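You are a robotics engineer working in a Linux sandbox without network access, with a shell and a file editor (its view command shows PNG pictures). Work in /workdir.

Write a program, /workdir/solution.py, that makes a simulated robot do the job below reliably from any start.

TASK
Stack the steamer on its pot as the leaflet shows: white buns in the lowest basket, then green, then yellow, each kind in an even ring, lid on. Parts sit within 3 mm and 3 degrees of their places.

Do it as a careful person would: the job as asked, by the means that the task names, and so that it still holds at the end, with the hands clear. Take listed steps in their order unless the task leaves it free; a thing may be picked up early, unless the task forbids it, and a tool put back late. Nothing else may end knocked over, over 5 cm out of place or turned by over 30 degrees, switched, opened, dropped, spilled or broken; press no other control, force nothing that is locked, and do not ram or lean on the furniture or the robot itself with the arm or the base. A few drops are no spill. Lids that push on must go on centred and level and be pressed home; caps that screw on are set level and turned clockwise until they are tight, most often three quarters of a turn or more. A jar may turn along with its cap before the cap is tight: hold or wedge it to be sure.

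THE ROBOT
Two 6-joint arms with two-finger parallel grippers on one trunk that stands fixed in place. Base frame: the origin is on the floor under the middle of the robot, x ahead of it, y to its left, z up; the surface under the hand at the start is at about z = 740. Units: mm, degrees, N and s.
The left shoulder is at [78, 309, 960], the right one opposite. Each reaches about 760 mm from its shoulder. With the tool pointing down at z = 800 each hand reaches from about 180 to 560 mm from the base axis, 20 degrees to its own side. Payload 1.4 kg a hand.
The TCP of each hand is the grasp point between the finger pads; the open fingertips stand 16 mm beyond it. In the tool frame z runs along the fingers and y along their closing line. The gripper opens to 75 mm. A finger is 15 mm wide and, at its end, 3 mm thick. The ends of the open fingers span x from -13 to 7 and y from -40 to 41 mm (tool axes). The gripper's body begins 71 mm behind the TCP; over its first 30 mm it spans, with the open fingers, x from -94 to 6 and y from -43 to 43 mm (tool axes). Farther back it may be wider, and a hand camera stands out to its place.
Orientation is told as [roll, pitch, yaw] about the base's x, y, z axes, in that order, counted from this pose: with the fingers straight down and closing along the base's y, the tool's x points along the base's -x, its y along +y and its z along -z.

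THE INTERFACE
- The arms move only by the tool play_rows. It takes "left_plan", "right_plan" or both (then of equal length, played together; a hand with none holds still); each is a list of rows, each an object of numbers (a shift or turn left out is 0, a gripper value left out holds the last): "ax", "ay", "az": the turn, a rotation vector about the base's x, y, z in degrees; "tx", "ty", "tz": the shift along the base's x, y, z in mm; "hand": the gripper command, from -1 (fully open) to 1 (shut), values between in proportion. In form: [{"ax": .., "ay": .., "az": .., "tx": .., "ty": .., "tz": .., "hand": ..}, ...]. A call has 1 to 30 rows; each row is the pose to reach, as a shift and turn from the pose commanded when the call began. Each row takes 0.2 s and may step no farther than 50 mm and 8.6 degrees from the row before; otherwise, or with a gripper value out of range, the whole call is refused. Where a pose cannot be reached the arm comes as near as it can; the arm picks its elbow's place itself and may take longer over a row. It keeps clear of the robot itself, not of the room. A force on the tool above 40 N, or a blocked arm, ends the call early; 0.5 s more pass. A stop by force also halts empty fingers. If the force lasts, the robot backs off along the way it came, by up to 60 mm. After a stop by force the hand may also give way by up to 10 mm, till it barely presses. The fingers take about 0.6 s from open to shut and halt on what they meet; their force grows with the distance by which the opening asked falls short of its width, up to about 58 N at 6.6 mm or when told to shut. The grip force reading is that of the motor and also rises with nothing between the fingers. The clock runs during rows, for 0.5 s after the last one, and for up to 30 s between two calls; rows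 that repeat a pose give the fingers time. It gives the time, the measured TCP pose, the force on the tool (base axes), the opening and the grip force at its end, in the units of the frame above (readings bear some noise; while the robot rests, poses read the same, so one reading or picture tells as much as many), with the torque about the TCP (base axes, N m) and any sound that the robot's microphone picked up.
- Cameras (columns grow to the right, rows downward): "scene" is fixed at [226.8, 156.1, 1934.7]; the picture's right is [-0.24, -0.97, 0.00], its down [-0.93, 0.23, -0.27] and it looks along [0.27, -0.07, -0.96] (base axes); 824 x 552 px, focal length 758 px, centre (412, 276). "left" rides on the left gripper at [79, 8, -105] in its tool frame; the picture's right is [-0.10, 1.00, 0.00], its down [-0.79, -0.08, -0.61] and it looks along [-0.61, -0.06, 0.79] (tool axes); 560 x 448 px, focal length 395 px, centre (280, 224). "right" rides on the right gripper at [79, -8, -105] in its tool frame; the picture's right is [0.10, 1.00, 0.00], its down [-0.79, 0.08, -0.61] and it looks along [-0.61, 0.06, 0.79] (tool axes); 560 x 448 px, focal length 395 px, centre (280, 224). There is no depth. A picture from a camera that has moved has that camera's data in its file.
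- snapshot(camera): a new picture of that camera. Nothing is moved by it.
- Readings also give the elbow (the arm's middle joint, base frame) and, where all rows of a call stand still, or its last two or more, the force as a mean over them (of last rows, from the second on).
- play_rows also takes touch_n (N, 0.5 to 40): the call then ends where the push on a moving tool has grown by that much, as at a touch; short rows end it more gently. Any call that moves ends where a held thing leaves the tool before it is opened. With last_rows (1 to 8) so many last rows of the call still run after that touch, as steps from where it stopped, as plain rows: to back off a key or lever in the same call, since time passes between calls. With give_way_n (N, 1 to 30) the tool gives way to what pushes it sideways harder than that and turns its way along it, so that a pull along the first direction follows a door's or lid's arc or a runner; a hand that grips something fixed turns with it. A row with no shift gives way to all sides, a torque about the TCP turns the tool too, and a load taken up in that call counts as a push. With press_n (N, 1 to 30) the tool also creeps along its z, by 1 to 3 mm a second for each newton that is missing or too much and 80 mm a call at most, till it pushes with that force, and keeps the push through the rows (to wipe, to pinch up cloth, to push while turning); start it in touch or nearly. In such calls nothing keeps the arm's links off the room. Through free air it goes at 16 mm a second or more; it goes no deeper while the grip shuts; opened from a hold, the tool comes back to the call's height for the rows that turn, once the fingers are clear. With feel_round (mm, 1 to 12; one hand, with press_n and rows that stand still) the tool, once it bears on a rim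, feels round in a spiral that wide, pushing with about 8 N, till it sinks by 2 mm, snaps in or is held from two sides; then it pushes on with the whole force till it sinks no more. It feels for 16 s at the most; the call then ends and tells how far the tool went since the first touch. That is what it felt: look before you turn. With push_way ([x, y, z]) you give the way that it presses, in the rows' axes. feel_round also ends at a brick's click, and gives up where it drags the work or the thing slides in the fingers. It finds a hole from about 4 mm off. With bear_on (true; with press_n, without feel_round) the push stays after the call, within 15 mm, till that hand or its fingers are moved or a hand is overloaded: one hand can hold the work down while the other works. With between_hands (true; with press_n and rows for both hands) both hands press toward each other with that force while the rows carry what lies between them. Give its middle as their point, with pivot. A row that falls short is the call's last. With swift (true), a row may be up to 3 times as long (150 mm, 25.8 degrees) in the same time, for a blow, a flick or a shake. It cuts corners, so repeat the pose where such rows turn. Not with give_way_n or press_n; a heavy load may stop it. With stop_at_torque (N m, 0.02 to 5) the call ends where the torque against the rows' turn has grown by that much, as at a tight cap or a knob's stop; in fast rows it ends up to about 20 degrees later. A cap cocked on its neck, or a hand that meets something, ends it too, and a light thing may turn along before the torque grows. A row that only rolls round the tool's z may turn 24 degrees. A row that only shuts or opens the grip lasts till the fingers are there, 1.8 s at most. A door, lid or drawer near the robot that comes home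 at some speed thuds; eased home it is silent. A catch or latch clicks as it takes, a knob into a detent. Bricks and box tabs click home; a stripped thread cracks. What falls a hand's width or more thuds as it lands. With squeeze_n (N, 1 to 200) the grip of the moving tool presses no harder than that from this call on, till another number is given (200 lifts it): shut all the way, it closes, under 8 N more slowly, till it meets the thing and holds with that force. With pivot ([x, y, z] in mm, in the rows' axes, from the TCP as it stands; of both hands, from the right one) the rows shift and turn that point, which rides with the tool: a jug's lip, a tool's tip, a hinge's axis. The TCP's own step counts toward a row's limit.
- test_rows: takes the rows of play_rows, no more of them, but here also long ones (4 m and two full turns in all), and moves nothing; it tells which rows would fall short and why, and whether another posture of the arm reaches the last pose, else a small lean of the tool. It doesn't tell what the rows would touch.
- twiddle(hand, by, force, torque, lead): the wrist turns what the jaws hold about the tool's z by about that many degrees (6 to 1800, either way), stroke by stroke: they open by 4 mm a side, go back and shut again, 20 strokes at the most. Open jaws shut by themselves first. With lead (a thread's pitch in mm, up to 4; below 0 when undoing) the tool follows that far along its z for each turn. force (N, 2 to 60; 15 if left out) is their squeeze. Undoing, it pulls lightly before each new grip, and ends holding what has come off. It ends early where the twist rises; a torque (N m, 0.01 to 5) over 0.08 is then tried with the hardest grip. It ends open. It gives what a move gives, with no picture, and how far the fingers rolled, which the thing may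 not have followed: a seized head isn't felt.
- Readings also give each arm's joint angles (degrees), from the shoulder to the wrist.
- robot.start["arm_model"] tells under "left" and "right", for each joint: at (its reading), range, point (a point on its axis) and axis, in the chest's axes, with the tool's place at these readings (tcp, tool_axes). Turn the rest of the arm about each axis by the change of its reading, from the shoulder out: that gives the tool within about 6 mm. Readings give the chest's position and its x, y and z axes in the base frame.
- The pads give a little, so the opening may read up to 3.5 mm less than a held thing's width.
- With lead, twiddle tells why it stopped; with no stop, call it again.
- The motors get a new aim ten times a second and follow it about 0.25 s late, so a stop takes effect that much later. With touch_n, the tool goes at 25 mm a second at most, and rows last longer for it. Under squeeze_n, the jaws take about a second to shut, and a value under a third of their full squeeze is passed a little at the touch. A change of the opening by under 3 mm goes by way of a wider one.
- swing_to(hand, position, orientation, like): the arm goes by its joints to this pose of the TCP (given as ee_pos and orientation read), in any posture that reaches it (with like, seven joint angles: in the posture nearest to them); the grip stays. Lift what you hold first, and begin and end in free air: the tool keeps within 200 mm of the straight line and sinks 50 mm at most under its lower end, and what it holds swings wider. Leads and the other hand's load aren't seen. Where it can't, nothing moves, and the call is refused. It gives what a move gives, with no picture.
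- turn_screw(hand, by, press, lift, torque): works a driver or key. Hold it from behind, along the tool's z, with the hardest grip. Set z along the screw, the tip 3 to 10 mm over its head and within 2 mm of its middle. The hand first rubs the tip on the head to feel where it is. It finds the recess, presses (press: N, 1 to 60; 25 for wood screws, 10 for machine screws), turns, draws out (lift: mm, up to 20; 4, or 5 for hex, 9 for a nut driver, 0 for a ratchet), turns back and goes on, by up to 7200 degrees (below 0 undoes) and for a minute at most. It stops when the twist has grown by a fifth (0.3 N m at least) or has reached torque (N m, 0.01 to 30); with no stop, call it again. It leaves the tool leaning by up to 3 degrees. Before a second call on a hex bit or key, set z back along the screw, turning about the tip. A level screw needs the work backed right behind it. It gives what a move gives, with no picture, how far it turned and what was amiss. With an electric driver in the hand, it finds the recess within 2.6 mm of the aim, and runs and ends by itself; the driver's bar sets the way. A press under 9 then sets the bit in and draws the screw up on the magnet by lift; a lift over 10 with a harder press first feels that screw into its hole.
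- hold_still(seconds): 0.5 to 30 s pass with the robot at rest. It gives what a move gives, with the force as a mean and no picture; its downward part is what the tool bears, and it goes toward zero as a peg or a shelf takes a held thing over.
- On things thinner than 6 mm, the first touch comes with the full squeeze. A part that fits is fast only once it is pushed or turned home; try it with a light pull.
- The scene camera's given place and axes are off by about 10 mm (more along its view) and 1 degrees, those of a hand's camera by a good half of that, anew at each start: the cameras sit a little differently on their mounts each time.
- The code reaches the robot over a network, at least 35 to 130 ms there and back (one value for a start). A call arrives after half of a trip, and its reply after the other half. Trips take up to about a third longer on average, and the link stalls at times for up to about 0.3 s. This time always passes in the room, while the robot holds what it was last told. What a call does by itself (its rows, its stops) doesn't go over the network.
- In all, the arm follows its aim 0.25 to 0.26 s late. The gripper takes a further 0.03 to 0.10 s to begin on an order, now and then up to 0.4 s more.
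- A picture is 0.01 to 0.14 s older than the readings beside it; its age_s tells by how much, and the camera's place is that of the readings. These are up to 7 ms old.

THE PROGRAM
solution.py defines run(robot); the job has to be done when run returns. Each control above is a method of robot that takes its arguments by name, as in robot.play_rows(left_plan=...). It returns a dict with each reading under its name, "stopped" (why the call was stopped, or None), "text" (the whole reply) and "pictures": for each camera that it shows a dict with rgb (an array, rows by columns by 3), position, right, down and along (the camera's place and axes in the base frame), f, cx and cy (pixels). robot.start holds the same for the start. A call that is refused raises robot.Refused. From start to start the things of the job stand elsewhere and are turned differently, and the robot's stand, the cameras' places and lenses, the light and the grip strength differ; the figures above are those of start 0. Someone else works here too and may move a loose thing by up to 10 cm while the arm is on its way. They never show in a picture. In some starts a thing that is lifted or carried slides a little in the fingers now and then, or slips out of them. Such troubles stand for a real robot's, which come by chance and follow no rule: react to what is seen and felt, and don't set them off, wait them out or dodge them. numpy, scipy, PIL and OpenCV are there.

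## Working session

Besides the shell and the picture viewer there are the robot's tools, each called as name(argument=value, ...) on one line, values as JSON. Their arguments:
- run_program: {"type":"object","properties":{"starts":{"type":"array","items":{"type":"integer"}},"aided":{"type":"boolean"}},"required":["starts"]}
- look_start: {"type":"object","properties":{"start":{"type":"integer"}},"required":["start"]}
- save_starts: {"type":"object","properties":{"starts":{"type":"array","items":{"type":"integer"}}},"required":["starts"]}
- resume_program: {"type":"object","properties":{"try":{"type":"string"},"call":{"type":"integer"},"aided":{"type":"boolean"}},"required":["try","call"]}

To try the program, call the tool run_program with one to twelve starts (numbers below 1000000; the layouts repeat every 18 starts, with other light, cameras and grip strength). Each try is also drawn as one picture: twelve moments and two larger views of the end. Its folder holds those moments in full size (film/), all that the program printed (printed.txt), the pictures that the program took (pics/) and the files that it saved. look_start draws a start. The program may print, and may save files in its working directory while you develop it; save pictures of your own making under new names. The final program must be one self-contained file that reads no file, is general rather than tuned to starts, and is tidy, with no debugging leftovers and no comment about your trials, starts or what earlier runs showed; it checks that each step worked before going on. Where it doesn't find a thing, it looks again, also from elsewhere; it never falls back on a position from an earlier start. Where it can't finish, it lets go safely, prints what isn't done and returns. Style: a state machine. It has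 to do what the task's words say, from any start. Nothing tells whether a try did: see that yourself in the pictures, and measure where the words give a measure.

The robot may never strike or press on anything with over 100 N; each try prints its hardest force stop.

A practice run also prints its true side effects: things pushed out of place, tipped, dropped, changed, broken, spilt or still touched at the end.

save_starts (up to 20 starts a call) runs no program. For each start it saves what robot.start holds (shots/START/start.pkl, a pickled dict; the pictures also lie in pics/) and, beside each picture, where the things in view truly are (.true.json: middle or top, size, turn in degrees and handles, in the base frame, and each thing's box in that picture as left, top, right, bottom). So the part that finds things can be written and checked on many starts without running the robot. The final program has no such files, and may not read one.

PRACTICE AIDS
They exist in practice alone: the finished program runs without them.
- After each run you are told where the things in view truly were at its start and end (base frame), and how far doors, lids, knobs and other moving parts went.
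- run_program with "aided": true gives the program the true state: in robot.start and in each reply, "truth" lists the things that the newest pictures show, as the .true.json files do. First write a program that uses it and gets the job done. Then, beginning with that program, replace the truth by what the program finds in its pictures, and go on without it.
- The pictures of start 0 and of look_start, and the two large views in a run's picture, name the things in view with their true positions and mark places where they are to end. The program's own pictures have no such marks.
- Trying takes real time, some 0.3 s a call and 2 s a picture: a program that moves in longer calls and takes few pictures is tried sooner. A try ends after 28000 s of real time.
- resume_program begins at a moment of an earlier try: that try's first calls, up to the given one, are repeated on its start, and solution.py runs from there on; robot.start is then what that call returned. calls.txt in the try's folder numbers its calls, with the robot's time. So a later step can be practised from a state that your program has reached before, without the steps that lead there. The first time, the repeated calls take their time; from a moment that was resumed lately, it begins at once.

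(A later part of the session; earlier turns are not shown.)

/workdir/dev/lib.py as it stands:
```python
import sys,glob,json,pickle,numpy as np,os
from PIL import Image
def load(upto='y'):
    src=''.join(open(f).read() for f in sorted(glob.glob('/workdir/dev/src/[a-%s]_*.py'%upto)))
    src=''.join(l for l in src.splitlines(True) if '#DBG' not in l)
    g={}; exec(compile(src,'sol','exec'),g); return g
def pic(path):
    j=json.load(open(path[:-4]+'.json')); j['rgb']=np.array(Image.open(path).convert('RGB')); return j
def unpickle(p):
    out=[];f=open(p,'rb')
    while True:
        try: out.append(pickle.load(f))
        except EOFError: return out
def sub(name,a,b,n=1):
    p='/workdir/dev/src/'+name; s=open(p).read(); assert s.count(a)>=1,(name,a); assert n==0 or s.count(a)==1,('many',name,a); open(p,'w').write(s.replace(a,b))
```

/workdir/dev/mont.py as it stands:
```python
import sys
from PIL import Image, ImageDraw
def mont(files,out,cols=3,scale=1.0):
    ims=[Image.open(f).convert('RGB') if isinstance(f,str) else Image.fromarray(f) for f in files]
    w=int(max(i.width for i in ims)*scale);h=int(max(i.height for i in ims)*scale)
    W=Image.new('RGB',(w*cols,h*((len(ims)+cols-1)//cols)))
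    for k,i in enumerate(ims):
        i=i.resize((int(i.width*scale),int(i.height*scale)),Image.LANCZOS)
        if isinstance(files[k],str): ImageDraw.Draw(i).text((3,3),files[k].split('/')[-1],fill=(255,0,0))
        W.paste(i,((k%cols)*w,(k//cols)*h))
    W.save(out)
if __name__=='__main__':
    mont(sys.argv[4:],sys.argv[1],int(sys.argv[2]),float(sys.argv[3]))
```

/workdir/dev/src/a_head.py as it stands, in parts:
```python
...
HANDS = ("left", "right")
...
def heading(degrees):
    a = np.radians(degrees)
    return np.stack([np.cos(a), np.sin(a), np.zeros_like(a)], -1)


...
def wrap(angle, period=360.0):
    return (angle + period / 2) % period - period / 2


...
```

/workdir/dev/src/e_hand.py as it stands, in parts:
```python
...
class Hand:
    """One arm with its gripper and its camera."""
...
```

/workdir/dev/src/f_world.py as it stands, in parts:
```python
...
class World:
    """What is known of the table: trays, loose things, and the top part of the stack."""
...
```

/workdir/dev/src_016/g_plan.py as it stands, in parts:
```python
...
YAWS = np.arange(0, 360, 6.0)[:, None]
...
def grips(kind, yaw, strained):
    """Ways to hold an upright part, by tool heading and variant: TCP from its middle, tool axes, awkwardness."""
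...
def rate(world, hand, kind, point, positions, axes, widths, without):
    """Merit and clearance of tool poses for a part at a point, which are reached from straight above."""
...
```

```bash
cd /workdir/dev; cat src/d_arm.py; sed -n 23,94p dry.py | cut -c1-220
```

```text
# ---------------------------------------------------------------- the arms

class Kinematics:
    """An arm as a swing, three pitch joints, a side joint and a roll; works on arrays of poses."""

    def __init__(self, model, chest):
        used = [0, 1, 3, 4, 5, 6]
        points = np.array(model["point"])[used] + chest
        axes = unit(np.array(model["axis"])[used])
        tool = Rotation.from_matrix(np.array(model["tool_axes"]).T).as_matrix()
        tcp = np.array(model["tcp"]) + chest
        wrist = points[4] + axes[4] * ((points[5] - points[4]) @ axes[4])
        self.base = np.r_[points[0, :2], points[1, 2]]
        self.shoulder = np.linalg.norm(points[1] - self.base)
        self.links = np.linalg.norm(np.diff(np.vstack([points[1:4], wrist]), axis=0), axis=1)
        self.tcp = (tcp - wrist) @ tool
        angles = self.angles(tcp, tool)[0]
        swung = about(2, angles[0])
        own = [UP] + [swung[:, 1]] * 3 + [swung @ about(1, angles[1:4].sum())[:, 0], tool[:, 2]]
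        travel = np.array(model["range"])[used] - np.array(model["at"])[used, None]
        self.limits = np.sort(angles[:, None] + np.sign((axes * own).sum(1))[:, None] * travel)
        self.limits += [2.0, -2.0]
        self.limits[2] = ELBOW_RANGE

    def angles(self, position, axes):
        """The joint angles for a tool pose, and the millimetres of reach that are left."""
        wrist = position - axes @ self.tcp - self.base
        swing = np.degrees(np.arctan2(wrist[..., 1], wrist[..., 0]))
        local = about(2, -swing) @ axes
        pitch = np.arctan2(local[..., 0, 2], local[..., 2, 2]) % (2 * np.pi)
        upper, fore, last = self.links
        out = np.hypot(wrist[..., 0], wrist[..., 1]) - self.shoulder - last * np.sin(pitch)
        up = wrist[..., 2] - last * np.cos(pitch)
        span = np.hypot(out, up)
        bend = np.arccos(np.clip((span ** 2 - upper ** 2 - fore ** 2) / (2 * upper * fore), -1, 1))
        lift = np.arctan2(out, up) - np.arctan2(fore * np.sin(bend), upper + fore * np.cos(bend))
        others = [lift, bend, pitch - lift - bend, -np.arcsin(local[..., 1, 2]),
                  np.arctan2(local[..., 1, 0], local[..., 1, 1])]
        return np.stack([swing] + [np.degrees(a) for a in others], -1), upper + fore - span

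    def reaches(self, positions, axes):
        angles = self.angles(positions, axes)[0]
        return ((angles > self.limits[:, 0] - 1.5) & (angles < self.limits[:, 1] + 1.5)).all(-1)

    def chain(self, angles):
        """Shoulder, elbow, forearm's end, wrist and TCP, with the tool's axes."""
        swung = about(2, angles[..., 0])
        points = [self.base + self.shoulder * swung[..., 0]]
        for k, length in enumerate(self.links):
            link = swung @ about(1, angles[..., 1:k + 2].sum(-1))
            points.append(points[-1] + length * link[..., 2])
        axes = link @ about(0, angles[..., 4]) @ about(2, angles[..., 5])
        return np.stack(points + [points[-1] + axes @ self.tcp], -2), axes

    def weights(self, angles):
        """The torques of the arm's own weight on the pitch and side joints, in N m."""
        points, axes = self.chain(angles)
        shoulder, elbow, end, wrist, _ = np.moveaxis(points, -2, 0)
        middles = [(shoulder + elbow) / 2, (elbow + end) / 2, wrist, wrist + 75 * axes[..., 2]]
        swung = about(2, angles[..., 0])
        side = (swung @ about(1, angles[..., 1:4].sum(-1)))[..., 0]
        joints = [(shoulder, swung[..., 1]), (elbow, swung[..., 1]), (end, swung[..., 1]), (wrist, side)]
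        return np.stack([sum((np.cross(middle - point, -0.0098 * mass * UP) * axis).sum(-1)
                             for middle, mass in list(zip(middles, LINK_MASSES))[k:])
                         for k, (point, axis) in enumerate(joints)], -1)


class Belief:
    """A Kalman filter over the arms' errors and the places of the things."""

    def __init__(self):
        self.mean, self.cov = np.zeros(0), np.zeros((0, 0))

    def add(self, mean, spread):
        indices = len(self.mean) + np.arange(len(mean))
        self.mean, self.cov = np.r_[self.mean, mean], np.pad(self.cov, (0, len(mean)))
        self.loosen(indices, spread)
        return indices

    def loosen(self, indices, spread):
        self.cov[indices, indices] += np.square(spread)

    def fade(self, indices, kept, spread):
        """Forgets part of what is known of errors that wander."""
        self.mean[indices] *= kept
        self.cov[indices] *= kept[:, None]
        self.cov[:, indices] *= kept
        self.loosen(indices, spread * np.sqrt(1 - kept ** 2))

    def correct(self, indices, misfit, noise, gate=np.inf):
        """Takes in a measurement unless its surprise, which is returned, passes the gate.

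        misfit maps rows of the indexed values to rows of differences that should be zero.
        """
        start = values = self.mean[indices]
        nudges = np.vstack([np.zeros(len(indices)), 1e-3 * np.eye(len(indices))])
        for _ in range(2):
            rows = misfit(values + nudges)
            slopes = (rows[1:] - rows[0]).T / 1e-3
            error = rows[0] + slopes @ (start - values)
            shared = self.cov[:, indices] @ slopes.T
            weight = np.linalg.inv(slopes @ shared[indices] + noise)
            step = -shared @ weight @ error
            values = start + step[indices]
        surprise = float(error @ weight @ error)
        if surprise < gate:
            self.mean = self.mean + step
            self.cov = self.cov - shared @ weight @ shared.T
            self.cov = (self.cov + self.cov.T) / 2
        return surprise


class ArmModel:
    """Where a tool truly is, given its joint readings and the believed errors.

    The errors are joint offsets, their wandering part, sag per N m, the mount's
    tilt and shift, and a twist of the tool.
    """

    WANDER = np.array([0.07, 0.07, 0.09, 0.13, 0.13, 0.13])

    def __init__(self, kinematics, belief, angles):
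        self.kinematics, self.belief, self.angles_seen = kinematics, belief, angles
        self.indices = belief.add(np.r_[np.zeros(12), 0.1, 0.2, 0.7, 0.7, np.zeros(8)],
                                  np.r_[2.5, 2.5, 2.5, 3.5, 2.5, 2.5, self.WANDER, 0.1, 0.15, 0.5, 0.5,
                                        0.6, 1.0, 25, 25, 25, 0.6, 0.6, 0.6])
        read = kinematics.chain(angles)[0][-1]
        belief.correct(self.indices, lambda errors: self.tool(angles, errors)[0] - read, 12.0 ** 2 * np.eye(3))

    def arrive(self, angles):
        self.belief.fade(self.indices[6:12], np.exp(-(abs(angles - self.angles_seen) + 0.3) / 15), self.WANDER)
        self.angles_seen = angles

    def doubt(self):
        self.belief.loosen(self.indices[6:12], 3 * self.WANDER)

    @staticmethod
    def _frames(errors):
        return (about(0, errors[..., 16]) @ about(1, errors[..., 17]),
                about(0, errors[..., 21]) @ about(1, errors[..., 22]) @ about(2, errors[..., 23]))

    def links(self, angles, errors=None):
        """The true points of the chain and the true axes of the tool."""
        errors = self.belief.mean[self.indices] if errors is None else errors
        true = angles + errors[..., :6] + errors[..., 6:12]
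        true[..., 1:5] += errors[..., 12:16] * self.kinematics.weights(angles)
        points, axes = self.kinematics.chain(true)
        (tilt, twist), base = self._frames(errors), self.kinematics.base
        return base + (points - base) @ np.swapaxes(tilt, -1, -2) + errors[..., None, 18:21], tilt @ axes @ twist

    def tool(self, angles, errors=None):
        points, axes = self.links(angles, errors)
        return points[..., -1, :], axes

    def solve(self, position, axes):
        """The readings at which the tool truly has a pose, and the room left to reach and joint limits."""
        errors, kinematics = self.belief.mean[self.indices], self.kinematics
        tilt, twist = self._frames(errors)
        true, spare = kinematics.angles(kinematics.base + (position - errors[18:21] - kinematics.base) @ tilt,
                                        tilt.T @ axes @ twist.T)
        sagged = true - errors[:6] - errors[6:12]
        angles = sagged.copy()
        for _ in range(2):
            angles[..., 1:5] = sagged[..., 1:5] - errors[12:16] * kinematics.weights(angles)
        room = np.minimum(angles - kinematics.limits[:, 0], kinematics.limits[:, 1] - angles)
        return angles, np.minimum(spare, room.min(-1))
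    B=np.array([t.middle for t in things if t.kind=='basket']); first=B.min(0)
    if not any(t.kind=='lid' for t in things): things.append(T('lid',np.r_[first[:2]+166,744+24],rng.uniform(-5,5)))
    trayB=np.r_[first[:2]+64,746]; on=np.array([t.middle for t in things if t.kind in OUTLINES and t.middle[2]>755])
    trayA=trayB+[5,-524,0]
    trays=[(trayA,np.eye(3)),(trayB,np.eye(3))]
    def floor(p): return 744. if min(World.beyond_tray(p,t) for t in trays)<0 else 740.
    for t in things:
        if t.kind in OUTLINES: t.middle[2]=floor(t.middle)+13
    for kind,n,_ in LAYERS:
        while sum(t.kind==kind for t in things)<n:
            p=trayA+np.r_[rng.uniform(-230,230,2),0]
            if p[0]>200 and abs(World.beyond_tray(p,trays[0]))>28 and all(np.hypot(*(t.middle-p)[:2])>(58 if t.kind in OUTLINES else 140) for t in things): things.append(T(kind,np.r_[p[:2],floor(p)+13],0))
    pot=[t for t in things if t.kind=='pot'][0]
    start=pickle.load(open('/workdir/shots/%d/start.pkl'%k,'rb'))
    class Refused(Exception): pass
    class Arm: pass
    arms={}; worst=[99,None]
    for n in HANDS:
        a=arms[n]=Arm(); a.kin=Kinematics(start['arm_model'][n],np.array(start['chest position']))
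        a.read=(np.array(start[n+'_ee_pos']),Rotation.from_euler('xyz',start[n+'_orientation'],degrees=True).as_matrix()@TOOL_DOWN); a.width=75.
        b=Belief(); a.model=ArmModel(a.kin,b,a.kin.angles(*a.read)[0]); b.mean=b.mean+arm_sd*0.6*np.linalg.cholesky(b.cov+1e-9*np.eye(24))@rng.normal(size=24)
        v=View(start['pictures'][n]); a.given=((v.position-a.read[0])@a.read[1],a.read[1].T@v.axes); a.held=None
    def true(n): a=arms[n]; return a.model.tool(a.kin.angles(*a.read)[0])
    def under(t):
        z=floor(t.middle)
        for o in things:
            if o is not t and not o.held and o.kind in('pot','basket') and np.hypot(*(o.middle-t.middle)[:2])<60 and o.middle[2]<t.middle[2]+(40 if t.kind in OUTLINES else 0):
                z=max(z,o.middle[2]-(BASKET_DEPTH if t.kind in OUTLINES else FOOT))
        return z
    def drop(t):
        if t.axis[2]>0.62 or t.kind not in OUTLINES: t.R=about(2,t.yaw)
        t.held=None; t.middle[2]=under(t)+height_of_middle(t.kind,t.axis)
    job=[None]; grey=np.full((448,560,3),150,np.uint8)
    class Robot:
        def __init__(s): s.start=start; s.Refused=Refused
        def reply(s):
            o=dict(stopped=None,text='')
            for n,a in arms.items():
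                o[n+'_ee_pos']=a.read[0]; o[n+'_orientation']=Rotation.from_matrix(a.read[1]@TOOL_DOWN).as_euler('xyz',degrees=True); o[n+'_gripper_width']=a.width
            return o
        def snapshot(s,camera):
            N[0]+=1; N[1]+=1; a=arms[camera]; ax=a.read[1]@a.given[1]
            return dict(pictures={camera:dict(start['pictures'][camera],rgb=grey,position=a.read[0]+a.read[1]@a.given[0],right=ax[:,0],down=ax[:,1],along=ax[:,2])})
        def play_rows(s,left_plan=None,right_plan=None,**o):
            N[0]+=1; n='left' if left_plan else 'right'; a=arms[n]; rows=left_plan or right_plan; N[1]+=0.7+0.2*len(rows)
            p0,R0=a.read; last=(p0,R0); text=''
            assert 1<=len(rows)<=30
            P=[]
            for r in rows:
                p=p0+[r.get(c,0) for c in('tx','ty','tz')]; R=turn([r.get(c,0) for c in('ax','ay','az')])@R0
                if np.linalg.norm(p-last[0])>50 or np.linalg.norm(rotvec_of(R@last[1].T))>8.6: raise Refused('step too long %s %s'%(p-last[0],rotvec_of(R@last[1].T)))
                last=(p,R); ang=a.kin.angles(p,R)[0]; P.append(ang)
                if (ang<a.kin.limits[:,0]-2.2).any() or (ang>a.kin.limits[:,1]+2.2).any(): text='out of reach'; dbg('REACH',ang.round())
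            a.read=last; p,R=true(n)
            if job[0]:
                W=World(); W.trays=trays; W.things=[t for t in things if not t.held and not (t.kind=='lid' and np.linalg.norm(t.middle-p)<90)]
                h=job[0].hands[n]; m=h.model; h.model=a.model
                c=W.clearance(*h.body(np.array(P),a.width),berth=None).min() if a.width>38 or not (a.held and a.held.kind in OUTLINES) else 9; h.model=m
                if c<worst[0]: worst[:]=c,N[0]
                if c<-2.5: dbg('TOUCH',c.round(1))
            if a.held:
                a.held.middle,a.held.R=p+R@a.held.held[0],R@a.held.held[1]
                if events and len(rows)>8 and rng.random()<events:
                    t=a.held; a.held=None; a.width=0.; q=P[rng.integers(len(P))]; pp,RR=a.model.tool(q); t.middle=pp+RR@t.held[0]; t.held=None
                    for _ in range(200):
                        d=[np.hypot(*(o.middle-t.middle)[:2]) for o in things]
                        r=17 if t.kind in OUTLINES else 70
                        if t.middle[0]>200 and all(o is t or (o.kind in OUTLINES and (x>r+17 or covered(o))) or (o.kind not in OUTLINES and (x>r+85 or (x<45 and r<20 and o.kind!='lid'))) for o,x in zip(things,d)): break
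                        t.middle[:2]+=rng.normal(size=2)*15
                    if t.kind in OUTLINES and rng.random()<0.6: t.R=about(2,rng.uniform(0,360))@about(1,rng.choice(TIPPED_TILTS[t.kind]))
                    t.middle[2]=1000; drop(t); dbg('EVENT drop',t.kind,t.middle.round(),t.tipped)
            elif events and len(rows)>8 and N[0]>25 and rng.random()<events/3:
```

```bash
cd /workdir; grep -h "CHOSEN" runs/01[3-6]_*/debug.txt -H | grep -E "tool \(-?[0-9]+ (5[5-9]|6[0-9]) " | sed -E 's/runs.//; s/.debug.txt//; s/goal.*//; s/ +/ /g' | head -20; cd dev; cat > t81.py <<'E'
from show import *
import itertools
np.set_printoptions(precision=1,suppress=True,linewidth=200)
for run in sorted(glob.glob('/workdir/runs/01[56]_start*')):
    W=pickle.load(open(run+'/world.pkl','rb')); k=int(run[-2:])
    start=pickle.load(open('/workdir/shots/%d/start.pkl'%(k%18),'rb'))
    class R: pass
    R.start=start; w=World(); hands={n:Hand(R,n,w.belief) for n in HANDS}; w.belief.mean,w.belief.cov=W['mean'],W['cov']; out=[]
    for n,h in hands.items():
        h.mount=W['mounts'][n]
        for way in ((-24,) if n=='left' else (9,)):
            pot=[W['mean'][i[:3]] for kk,i in W['things'] if kk=='pot'][0]
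            best=[]
            for least in (2.5,1,-0.5):
              for r in np.arange(730,670,-2.):
                p=np.r_[60,300*np.sign(h.kinematics.base[1]),753]+r*heading(way)
                off,ax,_=grips('white',0,least<2); sel=abs(wrap(YAWS[:,0]-way))<20; off,ax=off[sel],ax[sel]
                if (rate(w,h,'white',p,p+off,ax,(50,33),None)[1]>=least).any(): best.append(int(r)); break
            out.append(best)
    print(k,k%18,out)
E
python3 t81.py
```

```text
015_start38:[165 273 77] CHOSEN left white [710.1 18. 753. ] tool (-42 55 7) 
015_start38:[177 290 79] CHOSEN left white [709.9 17.8 753. ] tool (-42 55 7) 
015_start38:[196 314 83] CHOSEN left white [ 439.1 -286.1 752.7] tool (-30 55 -7) 
015_start38:[364 583 137] CHOSEN right white [709.9 16.4 753.3] tool (30 59 -0) 
015_start38:[371 594 140] CHOSEN right white [709.9 16.8 753.4] tool (30 59 -0) 
015_start38:[483 800 200] CHOSEN left white [710.5 15.2 752.9] tool (-42 55 7) 
015_start39:[141 244 68] CHOSEN left white [ 425.2 -306.2 757.2] tool (-48 55 -7) 
015_start40:[696 1214 230] CHOSEN right yellow [210.3 -3.6 752.5] tool (132 55 0) 
015_start40:[839 1452 252] CHOSEN right yellow [ 245.2 -351.8 756.8] tool (-84 55 -0) 
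015_start41:[487 829 151] CHOSEN left green [ 358.7 -311. 756.7] tool (-30 55 -7) 
015_start45:[94 152 43] CHOSEN left white [ 430.5 -314.4 753.3] tool (-60 57 0) 
015_start45:[101 166 45] CHOSEN left white [ 430.7 -314.4 753.2] tool (-60 57 0) 
015_start46:[470 739 128] CHOSEN left yellow [ 522.9 -237.1 752.3] tool (-60 57 0) 
015_start46:[726 1142 181] CHOSEN left yellow [3.708e+02 1.000e-01 7.569e+02] tool (-0 55 0) 
015_start48:[397 721 146] CHOSEN left green [542.3 -45.5 756.3] tool (-0 55 7) 
015_start48:[736 1283 246] CHOSEN right green [574.1 110.7 884.6] tool (36 59 -7) 
015_start48:[1003 1743 321] CHOSEN left green [291.2 -61.9 753.7] tool (-79 55 -2) 
015_start48:[1167 2022 369] CHOSEN left yellow [ 582.2 -201.1 756.9] tool (-42 59 0) 
015_start48:[1341 2336 415] CHOSEN right yellow [527.7 144.4 927.1] tool (72 61 0) 
015_start51:[216 380 107] CHOSEN left white [ 599.3 -160.3 757.2] tool (-48 59 7) 
38 2 [[702, 712, 714], [718, 726, 726]]
39 3 [[698, 706, 710], [706, 714, 714]]
40 4 [[718, 724, 728], [702, 708, 708]]
41 5 [[700, 708, 710], [722, 728, 728]]
44 8 [[716, 722, 724], [712, 722, 724]]
45 9 [[714, 720, 722], [706, 714, 714]]
46 10 [[716, 722, 722], [726, 730, 730]]
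48 12 [[710, 718, 718], [714, 720, 720]]
50 14 [[710, 716, 718], [710, 716, 718]]
51 15 [[708, 716, 716], [712, 720, 720]]
52 16 [[708, 714, 716], [702, 708, 708]]
53 17 [[700, 708, 712], [708, 714, 714]]
54 0 [[710, 716, 720], [730, 730, 730]]
55 1 [[714, 720, 722], [724, 730, 730]]
57 3 [[706, 712, 714], [704, 714, 714]]
59 5 [[702, 708, 710], [714, 722, 722]]
60 6 [[710, 716, 718], [712, 718, 720]]
61 7 [[718, 726, 726], [720, 726, 728]]
62 8 [[714, 720, 720], [710, 718, 718]]
65 11 [[708, 716, 716], [702, 714, 716]]
66 12 [[716, 722, 724], [712, 718, 718]]
67 13 [[716, 724, 724], [706, 716, 718]]
69 15 [[702, 714, 714], [712, 720, 720]]
70 16 [[716, 722, 724], [698, 704, 706]]
```

```bash
cd /workdir; ls; ls dev dev/src; wc -l dev/src/*; cat dev/src/h_job.py
```

```text
dev
pics
runs
shots
solution.py
start0
dev:
acc.py
all0.png
all1.png
all2.png
build.py
c1.py
cam.py
cases.py
col.py
contacts.py
ctx.py
det.pkl
dry.py
dry_old.py
e1.py
e2.py
e3.py
e4.py
emod.py
emod2.py
fing.py
fing2.py
jl.py
jl2.py
jl3.py
joints.py
kin.py
l1.py
layouts.py
leaf0.png
lib.py
log.sh
m.png
meas.py
mkplace.py
mont.py
obs.pkl
p2.png
p3.png
p5.png
p7.png
part.sh
place.py
pnp.pkl
pnp.py
rect.py
replay.py
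seatlog.py
sh.py
show.py
src
src_011
src_013
src_015
src_016
t1.py
t10.py
t11.py
t12.py
t13.py
t14.py
t15.py
t16.py
t17.py
t18.py
t19.py
t2.py
t20.py
t21.py
t22.py
t23.py
t24.py
t25.py
t26.py
t27.py
t28.py
t3.py
t30.py
t31.py
t32.py
t33.py
t34.py
t35.py
t36.py
t37.py
t38.py
t39.py
t4.py
t40.py
t41.py
t5.py
t6.py
t60.py
t61.py
t62.py
t63.py
t64.py
t65.py
t66.py
t67.py
t68.py
t69.py
t7.py
t70.py
t71.py
t72.py
t73.py
t74.py
t75.py
t76.py
t77.py
t78.py
t79.py
t8.py
t80.py
t81.py
t9.py
x_lid.py
x_probe.py
xlib.py

dev/src:
a_head.py
b_vision.py
c_parts.py
d_arm.py
e_hand.py
f_world.py
g_plan.py
h_job.py
z_dev.py
   110 dev/src/a_head.py
   427 dev/src/b_vision.py
   227 dev/src/c_parts.py
   168 dev/src/d_arm.py
   265 dev/src/e_hand.py
   418 dev/src/f_world.py
   194 dev/src/g_plan.py
   593 dev/src/h_job.py
    52 dev/src/z_dev.py
  2454 total


# ---------------------------------------------------------------- the job

SURVEY = ((-22, 210, 1000, -3), (-22, 370, 990, 22), (24, 300, 1000, 10), (24, 380, 990, 27), PARKING)
REACH = 760.0
# A place is first held to the narrower tolerance, and to the wider one after some tries.
BUN_TOLERANCE, CENTRE_TOLERANCE, YAW_TOLERANCE = (1.9, 2.5), (1.5, 2.4), (1.4, 2.4)
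MOST_SETBACKS, MOST_DEAD_ENDS, MOST_TAKES = 25, 4, 75


def widened(tolerance, retries):
    return np.interp(retries, (0, 3), tolerance)


class Goal:
    """Where a part is to go: a place that follows the stack, or a fixed one on the table."""

    def __init__(self, kind, offset, base=None, yaw=None):
        self.kind, self.offset, self.base, self.turned = kind, np.array(offset, float), base, yaw

    @property
    def middle(self):
        return self.offset if self.base is None else self.base.middle + about(2, self.base.yaw) @ self.offset

    @property
    def yaw(self):
        return None if self.turned is None else self.base.yaw + self.turned


class Job:
    """The state machine. Each state is a method that returns the next one."""

    def __init__(self, robot):
        self.world, self.refusal = World(), robot.Refused
        self.hands = {name: Hand(robot, name, self.world.belief) for name in HANDS}
        for name, other in (HANDS, HANDS[::-1]):
            self.hands[name].make_room_for(self.hands[other])
        self.hand = self.hands["left"]
        self.thing = self.goal = self.grip = self.yaw = self.last_view = self.lost_at = self.last_trouble = None
        self.setbacks, self.dead_ends, self.takes, self.seat_retries = 0, 0, 0, 0
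        self.sought, self.replaced = [], []
        self.inspected, self.stack_sighted, self.stack_lost = False, False, False
        # Makes up for a part's last miss, as (x, y, heading) in the frame of the stack's top part.
        self.aim_off = np.zeros(3)

    def run(self):
        state = self.survey
        while state:
            dbg('STATE', state.__name__)  #DBG
            try:
                state = state()
            except (Trouble, self.refusal, ValueError) as trouble:
                dbg('TROUBLE', trouble, '' if isinstance(trouble, Trouble) else __import__('traceback').format_exc())  #DBG
                self.setbacks, self.last_trouble = self.setbacks + 1, trouble
                state = self.recover if self.setbacks <= MOST_SETBACKS + 3 else self.give_up

    # -- moving and looking

    def use(self, name):
        """Makes a hand the working one, with the other out of its way."""
        if self.hand.name != name:
            self.park()
            self.hand = self.hands[name]

    def park(self):
        self.travel(self.hand.parking)

    def try_travel(self, options):
        """Moves to the first of some readings to which there is a clear way; returns whether there is one."""
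        for angles in options:
            path = route(self.world, self.hand, angles)
            if path is not None:
                if not self.hand.follow(path):
                    self.hand.back_off(path)
                    raise Trouble("the arm was stopped on its way")
                return True
        return False

    def travel(self, *options):
        if not self.try_travel(options):
            raise Trouble("no clear way for the arm")

    def travel_to(self, position, axes):
        self.travel(self.hand.model.solve(position, axes)[0])

    def view(self):
        """A picture of the working hand, in which what it holds is measured and masked."""
        view = self.last_view = self.hand.view()
        dbg_view(self, view)  #DBG
        if self.hand.hold:
            if not self.hand.holds():
                raise Trouble("the part slipped out")
            self.hand.see_hold(view)
        return view

    def look(self, wide=False, inside=False, lost=()):
        """Takes a picture with the working hand; returns the things that it shows."""
        hand, world, view = self.hand, self.world, self.view()
        seen = world.see(hand, view, wide, lost)
        if inside and 0 < world.layers <= len(LAYERS) and world.top in seen:
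            seen += world.see_inside(hand, view, LAYERS[world.layers - 1][0], lost)
        dbg_seen(self, view, seen)  #DBG
        return seen

    def look_at(self, point, distance, slant, way=np.zeros(3), **options):
        self.travel(*viewpoints(self.world, self.hand, point, distance, slant, way))
        return self.look(**options)

    def lower(self, position, axes, stages, **tolerances):
        """Comes down in stages, correcting the way at each, and settles; returns how far off the tool is."""
        for height in stages:
            if not self.hand.slide(position + height * UP, axes) or self.hand.lag() > 16:
                return self.hand.pose[0] - position
        return self.hand.settle(position, axes, **tolerances)

    def between_fingers(self, bun):
        """Where a bun stands that the open fingers have come down round."""
        view = self.view()
        fit = track_bun(view, bun.kind, bun.middle, bun.axis)
        shift = (fit.origin - bun.middle) * [1, 1, 0]
        dbg('  between', (fit.origin - bun.middle).round(1), round(fit.support, 2), round(fit.seen, 2), has_colour(view, bun.kind, fit, True))  #DBG
        if fit.support < 0.6 or fit.seen < 0.35 or not has_colour(view, bun.kind, fit, True):
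            return bun.middle
        return bun.middle + shift * 8 / max(np.linalg.norm(shift), 8)

    def placing(self, shift, tilt=np.eye(3)):
        """The tool's pose at which the held part is at its goal, but for a shift and a tilt about its base."""
        hold, goal = self.hand.hold, self.goal
        yaw = self.yaw if goal.yaw is None else self.yaw + wrap(goal.yaw - self.yaw, 180) + self.aim_off[2]
        shift = shift + (height_of_middle(hold.kind, hold.tip) - MIDDLES[hold.kind]) * UP
        if goal.base:
            shift = shift + about(2, goal.base.yaw) @ np.r_[self.aim_off[:2], 0]
        axes = tilt @ about(2, yaw) @ hold.axes.T
        if hold.kind in ("white", "green"):
            # A round bun creeps a little toward the fingertips as it is let go.
            shift = shift + 0.55 * unit(axes[:, 0] * [1, 1, 0])
        return goal.middle + shift + MIDDLES[hold.kind] * (tilt @ UP - UP) - axes @ hold.middle, axes

    # -- what is to be done next

    def slots(self, share=0.5):
        """The places of the top basket's buns, that share of the way from its own frame to the pot's."""
        top = self.world.top
        kind, count, radius = LAYERS[self.world.layers - 1]
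        x, y, turned = share * self.world.pot_in_top
        far = turned - 180 * round(top.yaw / 180)
        return [Goal(kind, radius * heading(far + 360 * k / count) + [x, y, BUN_MIDDLE - BASKET_DEPTH], top)
                for k in range(count)]

    def next_goal(self):
        """The first place that is not filled yet and the things that may fill it."""
        world = self.world
        if world.layers:
            slots = self.slots()
            buns = world.of_kind(slots[0].kind)
            ends = np.array([[slot.middle for slot in self.slots(share)] for share in (0, 1)])
            misses = np.reshape([bun.apart(ends).max(0) for bun in buns], (-1, len(slots)))
            retries = [sum(np.linalg.norm(slot.offset - offset) < 9 for offset in self.replaced) for slot in slots]
            filling = misses < widened(BUN_TOLERANCE, retries)
            filling[[bun.doubted or bun.tipped for bun in buns]] = False
            astray = [bun for bun, fills in zip(buns, filling) if not fills.any()]
            inside = [bun for bun in astray if world.in_stack(bun.middle)]
            empty = [slot for slot, filled in zip(slots, filling.T) if not filled.any()]
            if inside and empty:
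                return min(empty, key=lambda slot: inside[0].apart(slot.middle)), inside[:1]
            if empty:
                shoulder = self.hands["left"].kinematics.base
                return min(empty, key=lambda slot: np.linalg.norm(slot.middle - shoulder)), astray
        kind = "basket" if world.layers < len(LAYERS) else "lid"
        offset = np.r_[np.clip(world.pot_in_top[:2], -0.8, 0.8), MIDDLES[kind] - FOOT]
        goal = Goal(kind, offset, world.top, 0.75 * world.pot_in_top[2])
        return goal, [thing for thing in world.of_kind(kind) if world.in_stack(thing.middle)] or world.of_kind(kind)

    def free_places(self, kind, near, without=None):
        """Places on the table or a tray with room for a part, the best for the left hand first."""
        world, radius = self.world, 17 if kind in OUTLINES else BASKET_RIM[1]
        spots = world.CELLS[::4, ::4].reshape(-1, 3)
        reach = np.linalg.norm((spots - self.hands["left"].kinematics.base)[:, :2], axis=1)
        room = np.min([other.apart(spots) - (17 if other.kind in OUTLINES else 110 if other is world.top else 72)
                       for other in world.things if other is not without], axis=0) - radius
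        cost = abs(reach - 430) / 50 + np.linalg.norm(spots - near, axis=1) / 300 - np.minimum(room, 65) / 20
        cost += np.maximum(PLATE_FRONT + 100 + radius - spots[:, 0], 0) / 20
        places, free = [], (room > 12) & (world.by_leaflet(spots + [radius + 20, 0, 0]) == 0)
        for spot in spots[free][np.argsort(cost[free])][:500]:
            if len(places) < 14 and all(np.hypot(*(spot - other)[:2]) > 30 for other in places):
                if world.bare(spot, radius):
                    places.append(np.r_[spot[:2], world.surface(spot)[0] + MIDDLES[kind]])
        return places

    def nearest_hands(self, thing):
        return sorted(self.hands.values(), key=lambda hand: thing.apart(hand.kinematics.base))

    def direct(self, thing, goal, least):
        """The left hand, a grip with which it can bring a thing to its goal, and that goal."""
        grip = plan_grip(self.world, self.hands["left"], thing, thing.middle, goal.middle, goal.yaw, least, thing.axis)
        return grip and ("left", grip, goal)

    def relay(self, thing, goal, least):
        """A hand, a grip and a free place from where the left hand can take the thing on."""
        for place, hand in product(self.free_places(thing.kind, thing.middle, thing), self.nearest_hands(thing)):
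            grip = plan_grip(self.world, hand, thing, thing.middle, place, None, least, thing.axis)
            if grip and plan_grip(self.world, self.hands["left"], thing, place, goal.middle, goal.yaw, least, UP):
                return hand.name, grip, Goal(thing.kind, place)
        return None

    def righting(self, thing, least):
        """A hand, a grip and a free place to set a bun down at, turned as far toward upright as the hand can."""
        places = self.free_places(thing.kind, thing.middle, thing)[:3]
        amounts = [*np.arange(min(np.degrees(np.arccos(thing.axis[2])), 96), 29, -8), 0]
        for amount, place, hand in product(amounts, places, self.nearest_hands(thing)):
            upright = turn(amount * unit(np.cross(UP, thing.axis) + 1e-9)) @ UP
            grip = plan_grip(self.world, hand, thing, thing.middle, place, None, least, upright)
            if grip:
                return hand.name, grip, Goal(thing.kind, place)
        return None

    # -- states

    def survey(self):
        """Looks over the table with both hands."""
        world, views = self.world, []
        for name in reversed(HANDS):
            self.hand = self.hands[name]
            self.park()
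        for name, side in zip(HANDS, (-1, 1)):
            self.use(name)
            for swing, *rest in SURVEY if name == "left" else SURVEY[::-1]:
                self.travel(self.hand.posture(side * swing, *rest))
                view = self.hand.view(calibrating=True)
                dbg_view(self, view)  #DBG
                seen = world.see(self.hand, view, wide=True)
                dbg_seen(self, view, seen)  #DBG
                views.append((self.hand, self.hand.angles, view))
        for hand, angles, view in views:
            view.position, view.axes = hand.camera(angles)
        world.map_surfaces([view for _, _, view in views])
        for thing in world.things:
            thing.doubted = thing.kind in OUTLINES and thing.sightings < 2
            if thing.kind != "pot":
                thing.stands_at(*world.surface(thing.middle))
        dbg_world(self)  #DBG
        return self.choose

    def measure_pot(self):
        """Takes the pot's place and the line of its handles from near by."""
        self.use("left")
        pot = self.world.of_kind("pot")[0]
        pot.plain_headings = 0
        for slant, enough in ((28, 2), (36, 2), (20, 2), (44, 1)):
            self.look_at(pot.middle - 45 * heading(wrap(pot.yaw, 180)), 240, slant, wide=slant == 20)
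            if pot.plain_headings >= enough:
                self.world.top = pot
                dbg_hook(self)  #DBG
                return self.choose
        self.world.forget(pot)
        raise Trouble("the pot and its handles do not show")

    def choose(self):
        """Picks the next part, the hand and the grip."""
        world, left = self.world, self.hands["left"]
        if self.setbacks > MOST_SETBACKS or self.dead_ends > MOST_DEAD_ENDS or self.takes > MOST_TAKES:
            return self.give_up
        if self.stack_lost:
            return self.find_stack
        if set(world.missing()) - set(self.sought):
            return self.search
        if world.top is None and world.of_kind("pot"):
            return self.measure_pot
        if world.top and world.top.kind == "lid":
            return self.finish
        goal, things = self.next_goal() if world.top else (None, [])
        things.sort(key=lambda thing: thing.apart(left.kinematics.base) * (-1 if thing.kind in OUTLINES else 1))
< truncated lines 423-458 >
...    kind, planned, planned_yaw = thing.kind, thing.middle, thing.yaw
        rise = rise_at(world, kind, planned) + (0 if kind in OUTLINES else 20)
        hand.grip(opening_at(world, kind, planned))
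        self.travel_to(planned + offset + rise * UP, axes)
        if thing not in self.look(inside=world.in_stack(planned)) and not self.inspected:
            return self.inspect
        body = hand.body(hand.model.solve(thing.middle + offset, axes)[0], hand.width)
        if (world.clearance(*body, thing, berth=berth_at(world, planned)) < -1.5 or thing.apart(planned) > 6
                or (kind in RIMS and abs(wrap(thing.yaw - planned_yaw, 180)) > 3)):
            thing.failed_grips.clear()
            return self.choose
        return self.take

    def inspect(self):
        """Looks from farther off for a part that did not show from just above it."""
        world, thing, expected = self.world, self.thing, self.thing.middle
        self.hand.grip(75)
        options = dict(wide=thing.kind in RIMS, inside=world.in_stack(expected), lost=[thing.kind])
        if not any(thing in self.look_at(expected, *stance, **options) for stance in ((280, 25), (330, 42))):
            world.forget(thing)
            self.lost_at = expected
            raise Trouble("the part was not where it had been seen")
        if thing.apart(expected) > 6 or thing.doubted:
            thing.failed_grips.clear()
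            return self.choose
        self.inspected = True
        return self.approach

    def take(self):
        """Lowers the fingers round the part, grips it and lifts it."""
        hand, world, thing, (offset, axes, upright) = self.hand, self.world, self.thing, self.grip
        kind, middle = thing.kind, thing.middle
        error = self.lower(middle + offset, axes, ((hand.pose[0] - middle - offset)[2] / 2, 8),
                           across=1.0, up=1.5, tries=8)
        dbg_pose(self, 'before grip', error.round(1))  #DBG
        if abs(error).max() > 3.2:
            raise Trouble("the hand does not get to the part")
        if kind in OUTLINES and (self.inspected or axes[2, 2] > -0.7):
            middle = self.between_fingers(thing)
            if thing.apart(middle) > 1.5:
                hand.settle(middle + offset, axes, across=1.0, up=1.5, tries=4)
        hand.grip(0, squeeze_n=SQUEEZE[kind])
        hand.take_hold(thing, middle, upright)
        dbg_pose(self, 'gripped')  #DBG
        world.forget(thing)
        position, axes = hand.pose
        hand.slide(position + rise_at(world, kind, middle) * UP, axes)
        self.stack_sighted = False
        if not hand.holds():
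            raise Trouble("the part is not in the hand")
        if kind in RIMS:
            self.view()
        return self.sight_stack if kind in RIMS and self.goal.base else self.carry

    def examine(self):
        """Looks at a doubted bun from two sides, to tell whether it is there and how it lies."""
        world, thing, views = self.world, self.thing, []
        self.use("left" if thing.apart(self.hands["left"].kinematics.base) < 560 else self.nearest_hands(thing)[0].name)
        self.hand.grip(75)
        outward = bearing(thing.middle - self.hand.kinematics.base)
        for side, distance, slant in ((-60, 210, 45), (60, 210, 45), (0, 210, 45), (0, 300, 20)):
            if (len(views) < 2 and self.try_travel(viewpoints(world, self.hand, thing.middle, distance, slant,
                                                              heading(outward + side)))
                    and thing in self.look(lost=[thing.kind])):
                views.append(self.last_view)
        if not views:
            world.forget(thing)
            raise Trouble("a bun was not where it had been seen")
        z, spread = world.surface(thing.middle)
        thing.axis, thing.doubted = bun_axis(views, thing.kind, thing.middle, z), False
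        world.belief.loosen(thing.indices[:3], 4.0)
        thing.stands_at(z, spread)
        return self.choose

    def over_goal(self):
        """Settles how the held part is to be turned; returns the tool's pose above its place."""
        self.yaw = plan_set_down(self.world, self.hand, self.goal.middle, self.goal.yaw)
        if self.yaw is None:
            raise Trouble("the part cannot be set down as it is held")
        return self.placing(rise_at(self.world, self.goal.kind, self.goal.middle) * UP)

    def sight_stack(self):
        """Looks past the held part at the top of the stack, from near its place or else from farther off."""
        for up in (0, 100):
            if (self.try_travel(peeps(self.world, self.hand, self.last_view, *self.over_goal(), up))
                    and self.world.top in self.look(wide=up > 0, inside=up > 0)):
                self.stack_sighted = True
                return self.carry
        self.stack_lost = True
        raise Trouble("the stack is not in its place")

    def find_stack(self):
        """Looks for the top of the stack with an empty hand."""
        top = self.world.top
        self.use("left")
        self.hand.grip(75)
        for distance, slant in ((260, 15), (340, 25), (400, 35)):
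            if top in self.look_at(top.middle, distance, slant, wide=True, inside=True):
                self.stack_lost = False
                return self.choose
        raise Trouble("the stack does not show")

    def carry(self):
        """Brings the held part over its place and looks at both."""
        goal = self.goal
        self.travel_to(*self.over_goal())
        seen = self.look()
        if goal.base and not (goal.base in seen or self.stack_sighted):
            return self.sight_stack
        return self.seat if goal.base and goal.kind in RIMS else self.set_down

    def set_down(self):
        """Lowers the held part till it nearly stands."""
        hold, goal = self.hand.hold, self.goal
        rise = rise_at(self.world, goal.kind, goal.middle)
        error = self.lower(*self.placing(1.0 * UP), (rise / 2, 8), point=hold.middle,
                           across=0.6, up=0.9, tries=10, rests=1)
        dbg_pose(self, 'set down', error.round(1))  #DBG
        if error[2] < (12 if hold.held_up else 4):
            return self.release
        if goal.base:
            self.stack_lost = True
        else:
            hold.held_up = True
            self.world.blocked.append(goal.middle)
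        self.hand.slide(*self.placing(rise * UP))
        raise Trouble("the part does not get down to its place")

    def seat(self):
        """Dips one side of a part's foot into the rim below, moves it home and levels it."""
        hand, hold = self.hand, self.hand.hold
        # Moves across the arm's reach keep their height best.
        away = unit((self.goal.middle - self.placing(0)[0]) * [1, 1, 0] if hold.kind == "basket"
                    else np.cross(self.goal.middle - hand.kinematics.base, UP))

        def dipped(tilt, forward, gap):
            lift = BASKET_RIM[1] * np.sin(np.radians(tilt)) + gap
            return self.placing(forward * away + lift * UP, turn(tilt * np.cross(UP, away)))

        for beyond in (0.0, 1.5, 3.0):
            position, foot = self.placing(0)[0], hold.middle - MIDDLES[hold.kind] * hold.axes[:, 2]
            hand.settle(*dipped(6, -3.5, FOOT + 2), point=foot, across=0.7, up=1.5, tries=4)
            dbg_pose(self, 'above seat')  #DBG
            # The joints' friction carries the foot on as the levelling begins.
            for stage in ((6, -3.5, 0), (6, beyond - 0.8, 0), (3, beyond - 1.5, 0)):
                hand.slide(*dipped(*stage))
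            for _ in range(3):
                hand.slide(*dipped(0, beyond, -1.5))
                high = hand.pose[0][2] - position[2]
                if high < 1.5 or hand.lag() > 7:
                    break
            dbg_pose(self, 'pressed', (hand.pose[0] - position).round(1))  #DBG
            if high < 2.5:
                error = hand.settle(*self.placing(2 * UP), point=foot, across=0.45, up=1.2, tries=5)
                dbg_pose(self, 'seated', error.round(1))  #DBG
                return self.release
            hand.slide(*dipped(0, 0, FOOT + 10))
            self.view()
        raise Trouble("the part does not sink into the rim")

    def release(self):
        """Opens the fingers a little and draws them up."""
        hand, world, goal, hold = self.hand, self.world, self.goal, self.hand.hold
        position, axes = hand.pose
        hand.grip(OPEN_TO_LEAVE[goal.kind])
        dbg_pose(self, 'released')  #DBG
        hand.hold = None
        self.thing = world.add(goal.kind, position + axes @ hold.middle)
        self.thing.suppose(position + axes @ hold.middle, bearing(axes @ hold.axes[:, 0]))
        self.thing.doubted = hold.doubted
        if goal.kind in OUTLINES or not goal.base:
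            self.thing.stands_at(*world.surface(goal.middle))
        hand.slide(position + 12 * UP, axes, 6)
        hand.slide(position + rise_at(world, goal.kind, goal.middle) * UP, axes)
        if goal.base is None:
            return self.choose
        return self.check_buns if goal.kind in OUTLINES else self.check_seat

    def check_buns(self):
        """Looks into the top basket till every bun in it has shown."""
        world = self.world
        self.hand.grip(75)
        unseen = [bun for bun in world.of_kind(self.goal.kind) if world.in_stack(bun.middle)]
        for bun in unseen:
            world.belief.loosen(bun.indices[:2], 1.0)
        for distance, slant in ((240, 18), (280, 6), (260, 26)):
            seen = self.look_at(world.top.middle - 30 * UP, distance, slant, wide=slant < 10, inside=True)
            dbg('CHECK', self.goal.kind, [(t.middle - min((s.middle for s in self.slots()), key=t.apart)).round(1).tolist() for t in seen if t.kind == self.goal.kind and world.in_stack(t.middle)])  #DBG
            if world.top in seen:
                world.pot_in_top = world.see_pot(self.last_view, world.top, 0.4)[0]
            unseen = [bun for bun in unseen if bun not in seen]
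            if not unseen:
                return self.choose
        dbg('UNSEEN', [b.middle.round(1) for b in unseen])  #DBG
        world.forget(*unseen)
        raise Trouble("a bun does not show in the basket")

    def check_seat(self):
        """Looks whether the part just put on the stack lies level, centred and in line."""
        world, thing, goal, below = self.world, self.thing, self.goal, self.world.top
        self.hand.grip(75)
        for distance, slant in ((215, 22), (250, 16), (300, 30)):
            self.look_at(thing.middle - 10 * UP, distance, slant, heading(wrap(below.yaw, 180)), wide=slant > 25)
            pot, shown = world.see_pot(self.last_view, thing, 0.8)
            if shown and thing.plain_headings:
                break
        dbg('CHECK', goal.kind, thing.plain_headings, (thing.middle - goal.middle).round(1), 'pot', pot.round(1), shown, thing.axis.round(3))  #DBG
        if not (thing.plain_headings and thing.axis[2] == 1 and abs(thing.middle[2] - goal.middle[2]) < 2.5
                and thing.apart(goal.middle) < 5):
            raise Trouble("the part does not sit in the rim")
        if (abs(pot[2]) > widened(YAW_TOLERANCE, self.seat_retries)
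                or np.hypot(*pot[:2]) > widened(CENTRE_TOLERANCE, self.seat_retries)):
            miss = np.r_[((thing.middle - goal.middle) @ about(2, below.yaw))[:2], wrap(thing.yaw - goal.yaw, 180)]
            self.aim_off = np.clip(self.aim_off - 0.6 * miss, -1.5, 1.5)
            self.seat_retries += 1
            raise Trouble("the part does not sit true on the stack")
        self.replaced, self.seat_retries = [], 0
        world.pile_on(thing, pot)
        return self.choose

    def search(self):
        """Looks for missing parts: in the stack, and then over the table, from where one was lost."""
        world = self.world
        spots = world.CELLS[::10, ::10].reshape(-1, 3)
        away = np.stack([np.linalg.norm((spots - self.hands[name].kinematics.base)[:, :2], axis=1) for name in HANDS])
        left_over = (away.min(0) < REACH) & (spots[:, 0] > 170) & (abs(spots[:, 1]) < ROOM_SIDE)
        if world.layers:
            self.use("left")
            self.hand.grip(75)
            self.look_at(world.top.middle - 30 * UP, 260, 15, wide=True, inside=True, lost=world.missing())
        near = self.hand.pose[0] if self.lost_at is None else self.lost_at
        while world.missing() and left_over.any():
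            other_hand = away[HANDS.index(self.hand.name)] > 600
            index = np.argmin(np.linalg.norm(spots - near, axis=1) + 150 * other_hand + 9999 * ~left_over)
            self.use(HANDS[np.argmin(away[:, index])] if other_hand[index] else self.hand.name)
            self.hand.grip(75)
            if self.try_travel(viewpoints(world, self.hand, spots[index], 340, 15)):
                self.look(wide=any(kind in RIMS for kind in world.missing()), lost=world.missing())
                left_over &= ~world.shows(self.last_view, spots)
            left_over &= np.linalg.norm(spots - spots[index], axis=1) > 60
        self.sought, self.lost_at = world.missing(), None
        return self.choose

    def recover(self):
        """Lifts the hand clear after a setback and has it put aside what it still holds."""
        hand, world = self.hand, self.world
        position, axes = hand.pose
        hand.slide(position + 15 * UP, axes)
        dbg_after(self)  #DBG
        if hand.hold and not hand.holds():
            hand.hold, self.lost_at = None, position
        if not hand.hold:
            return self.choose
        for place in self.free_places(hand.hold.kind, position):
            if plan_set_down(world, hand, place, None) is not None:
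                self.goal = Goal(hand.hold.kind, place)
                return self.carry
        return self.give_up

    def give_up(self):
        """Lets go of what is held on whatever lies under it, and tells what is left to do."""
        hand, world = self.hand, self.world
        with suppress(Trouble, self.refusal):
            position, axes = hand.pose
            if hand.hold:
                lowest = (position + hand.hold.points() @ axes.T)[:, 2].min()
                hand.slide(position + (TABLE_Z - lowest) * UP, axes, 5, touch_n=8)
                hand.grip(OPEN_TO_TAKE[hand.hold.kind])
                hand.hold = None
                hand.slide(hand.pose[0] + 50 * UP, axes)
            self.park()
        steps = [step for kind, _, _ in LAYERS for step in (f"the basket for the {kind} buns", f"the {kind} buns")]
        done = max(2 * world.layers - 1, 0)
        print(f"Not done: {', '.join(steps[done:] + ['the lid'])}. Last trouble: {self.last_trouble}.")
        return None

    def finish(self):
        self.park()
        print("The steamer is stacked and filled.")
        return None


def run(robot):
    robot = dbg_robot(robot)  #DBG
    Job(robot).run()
```

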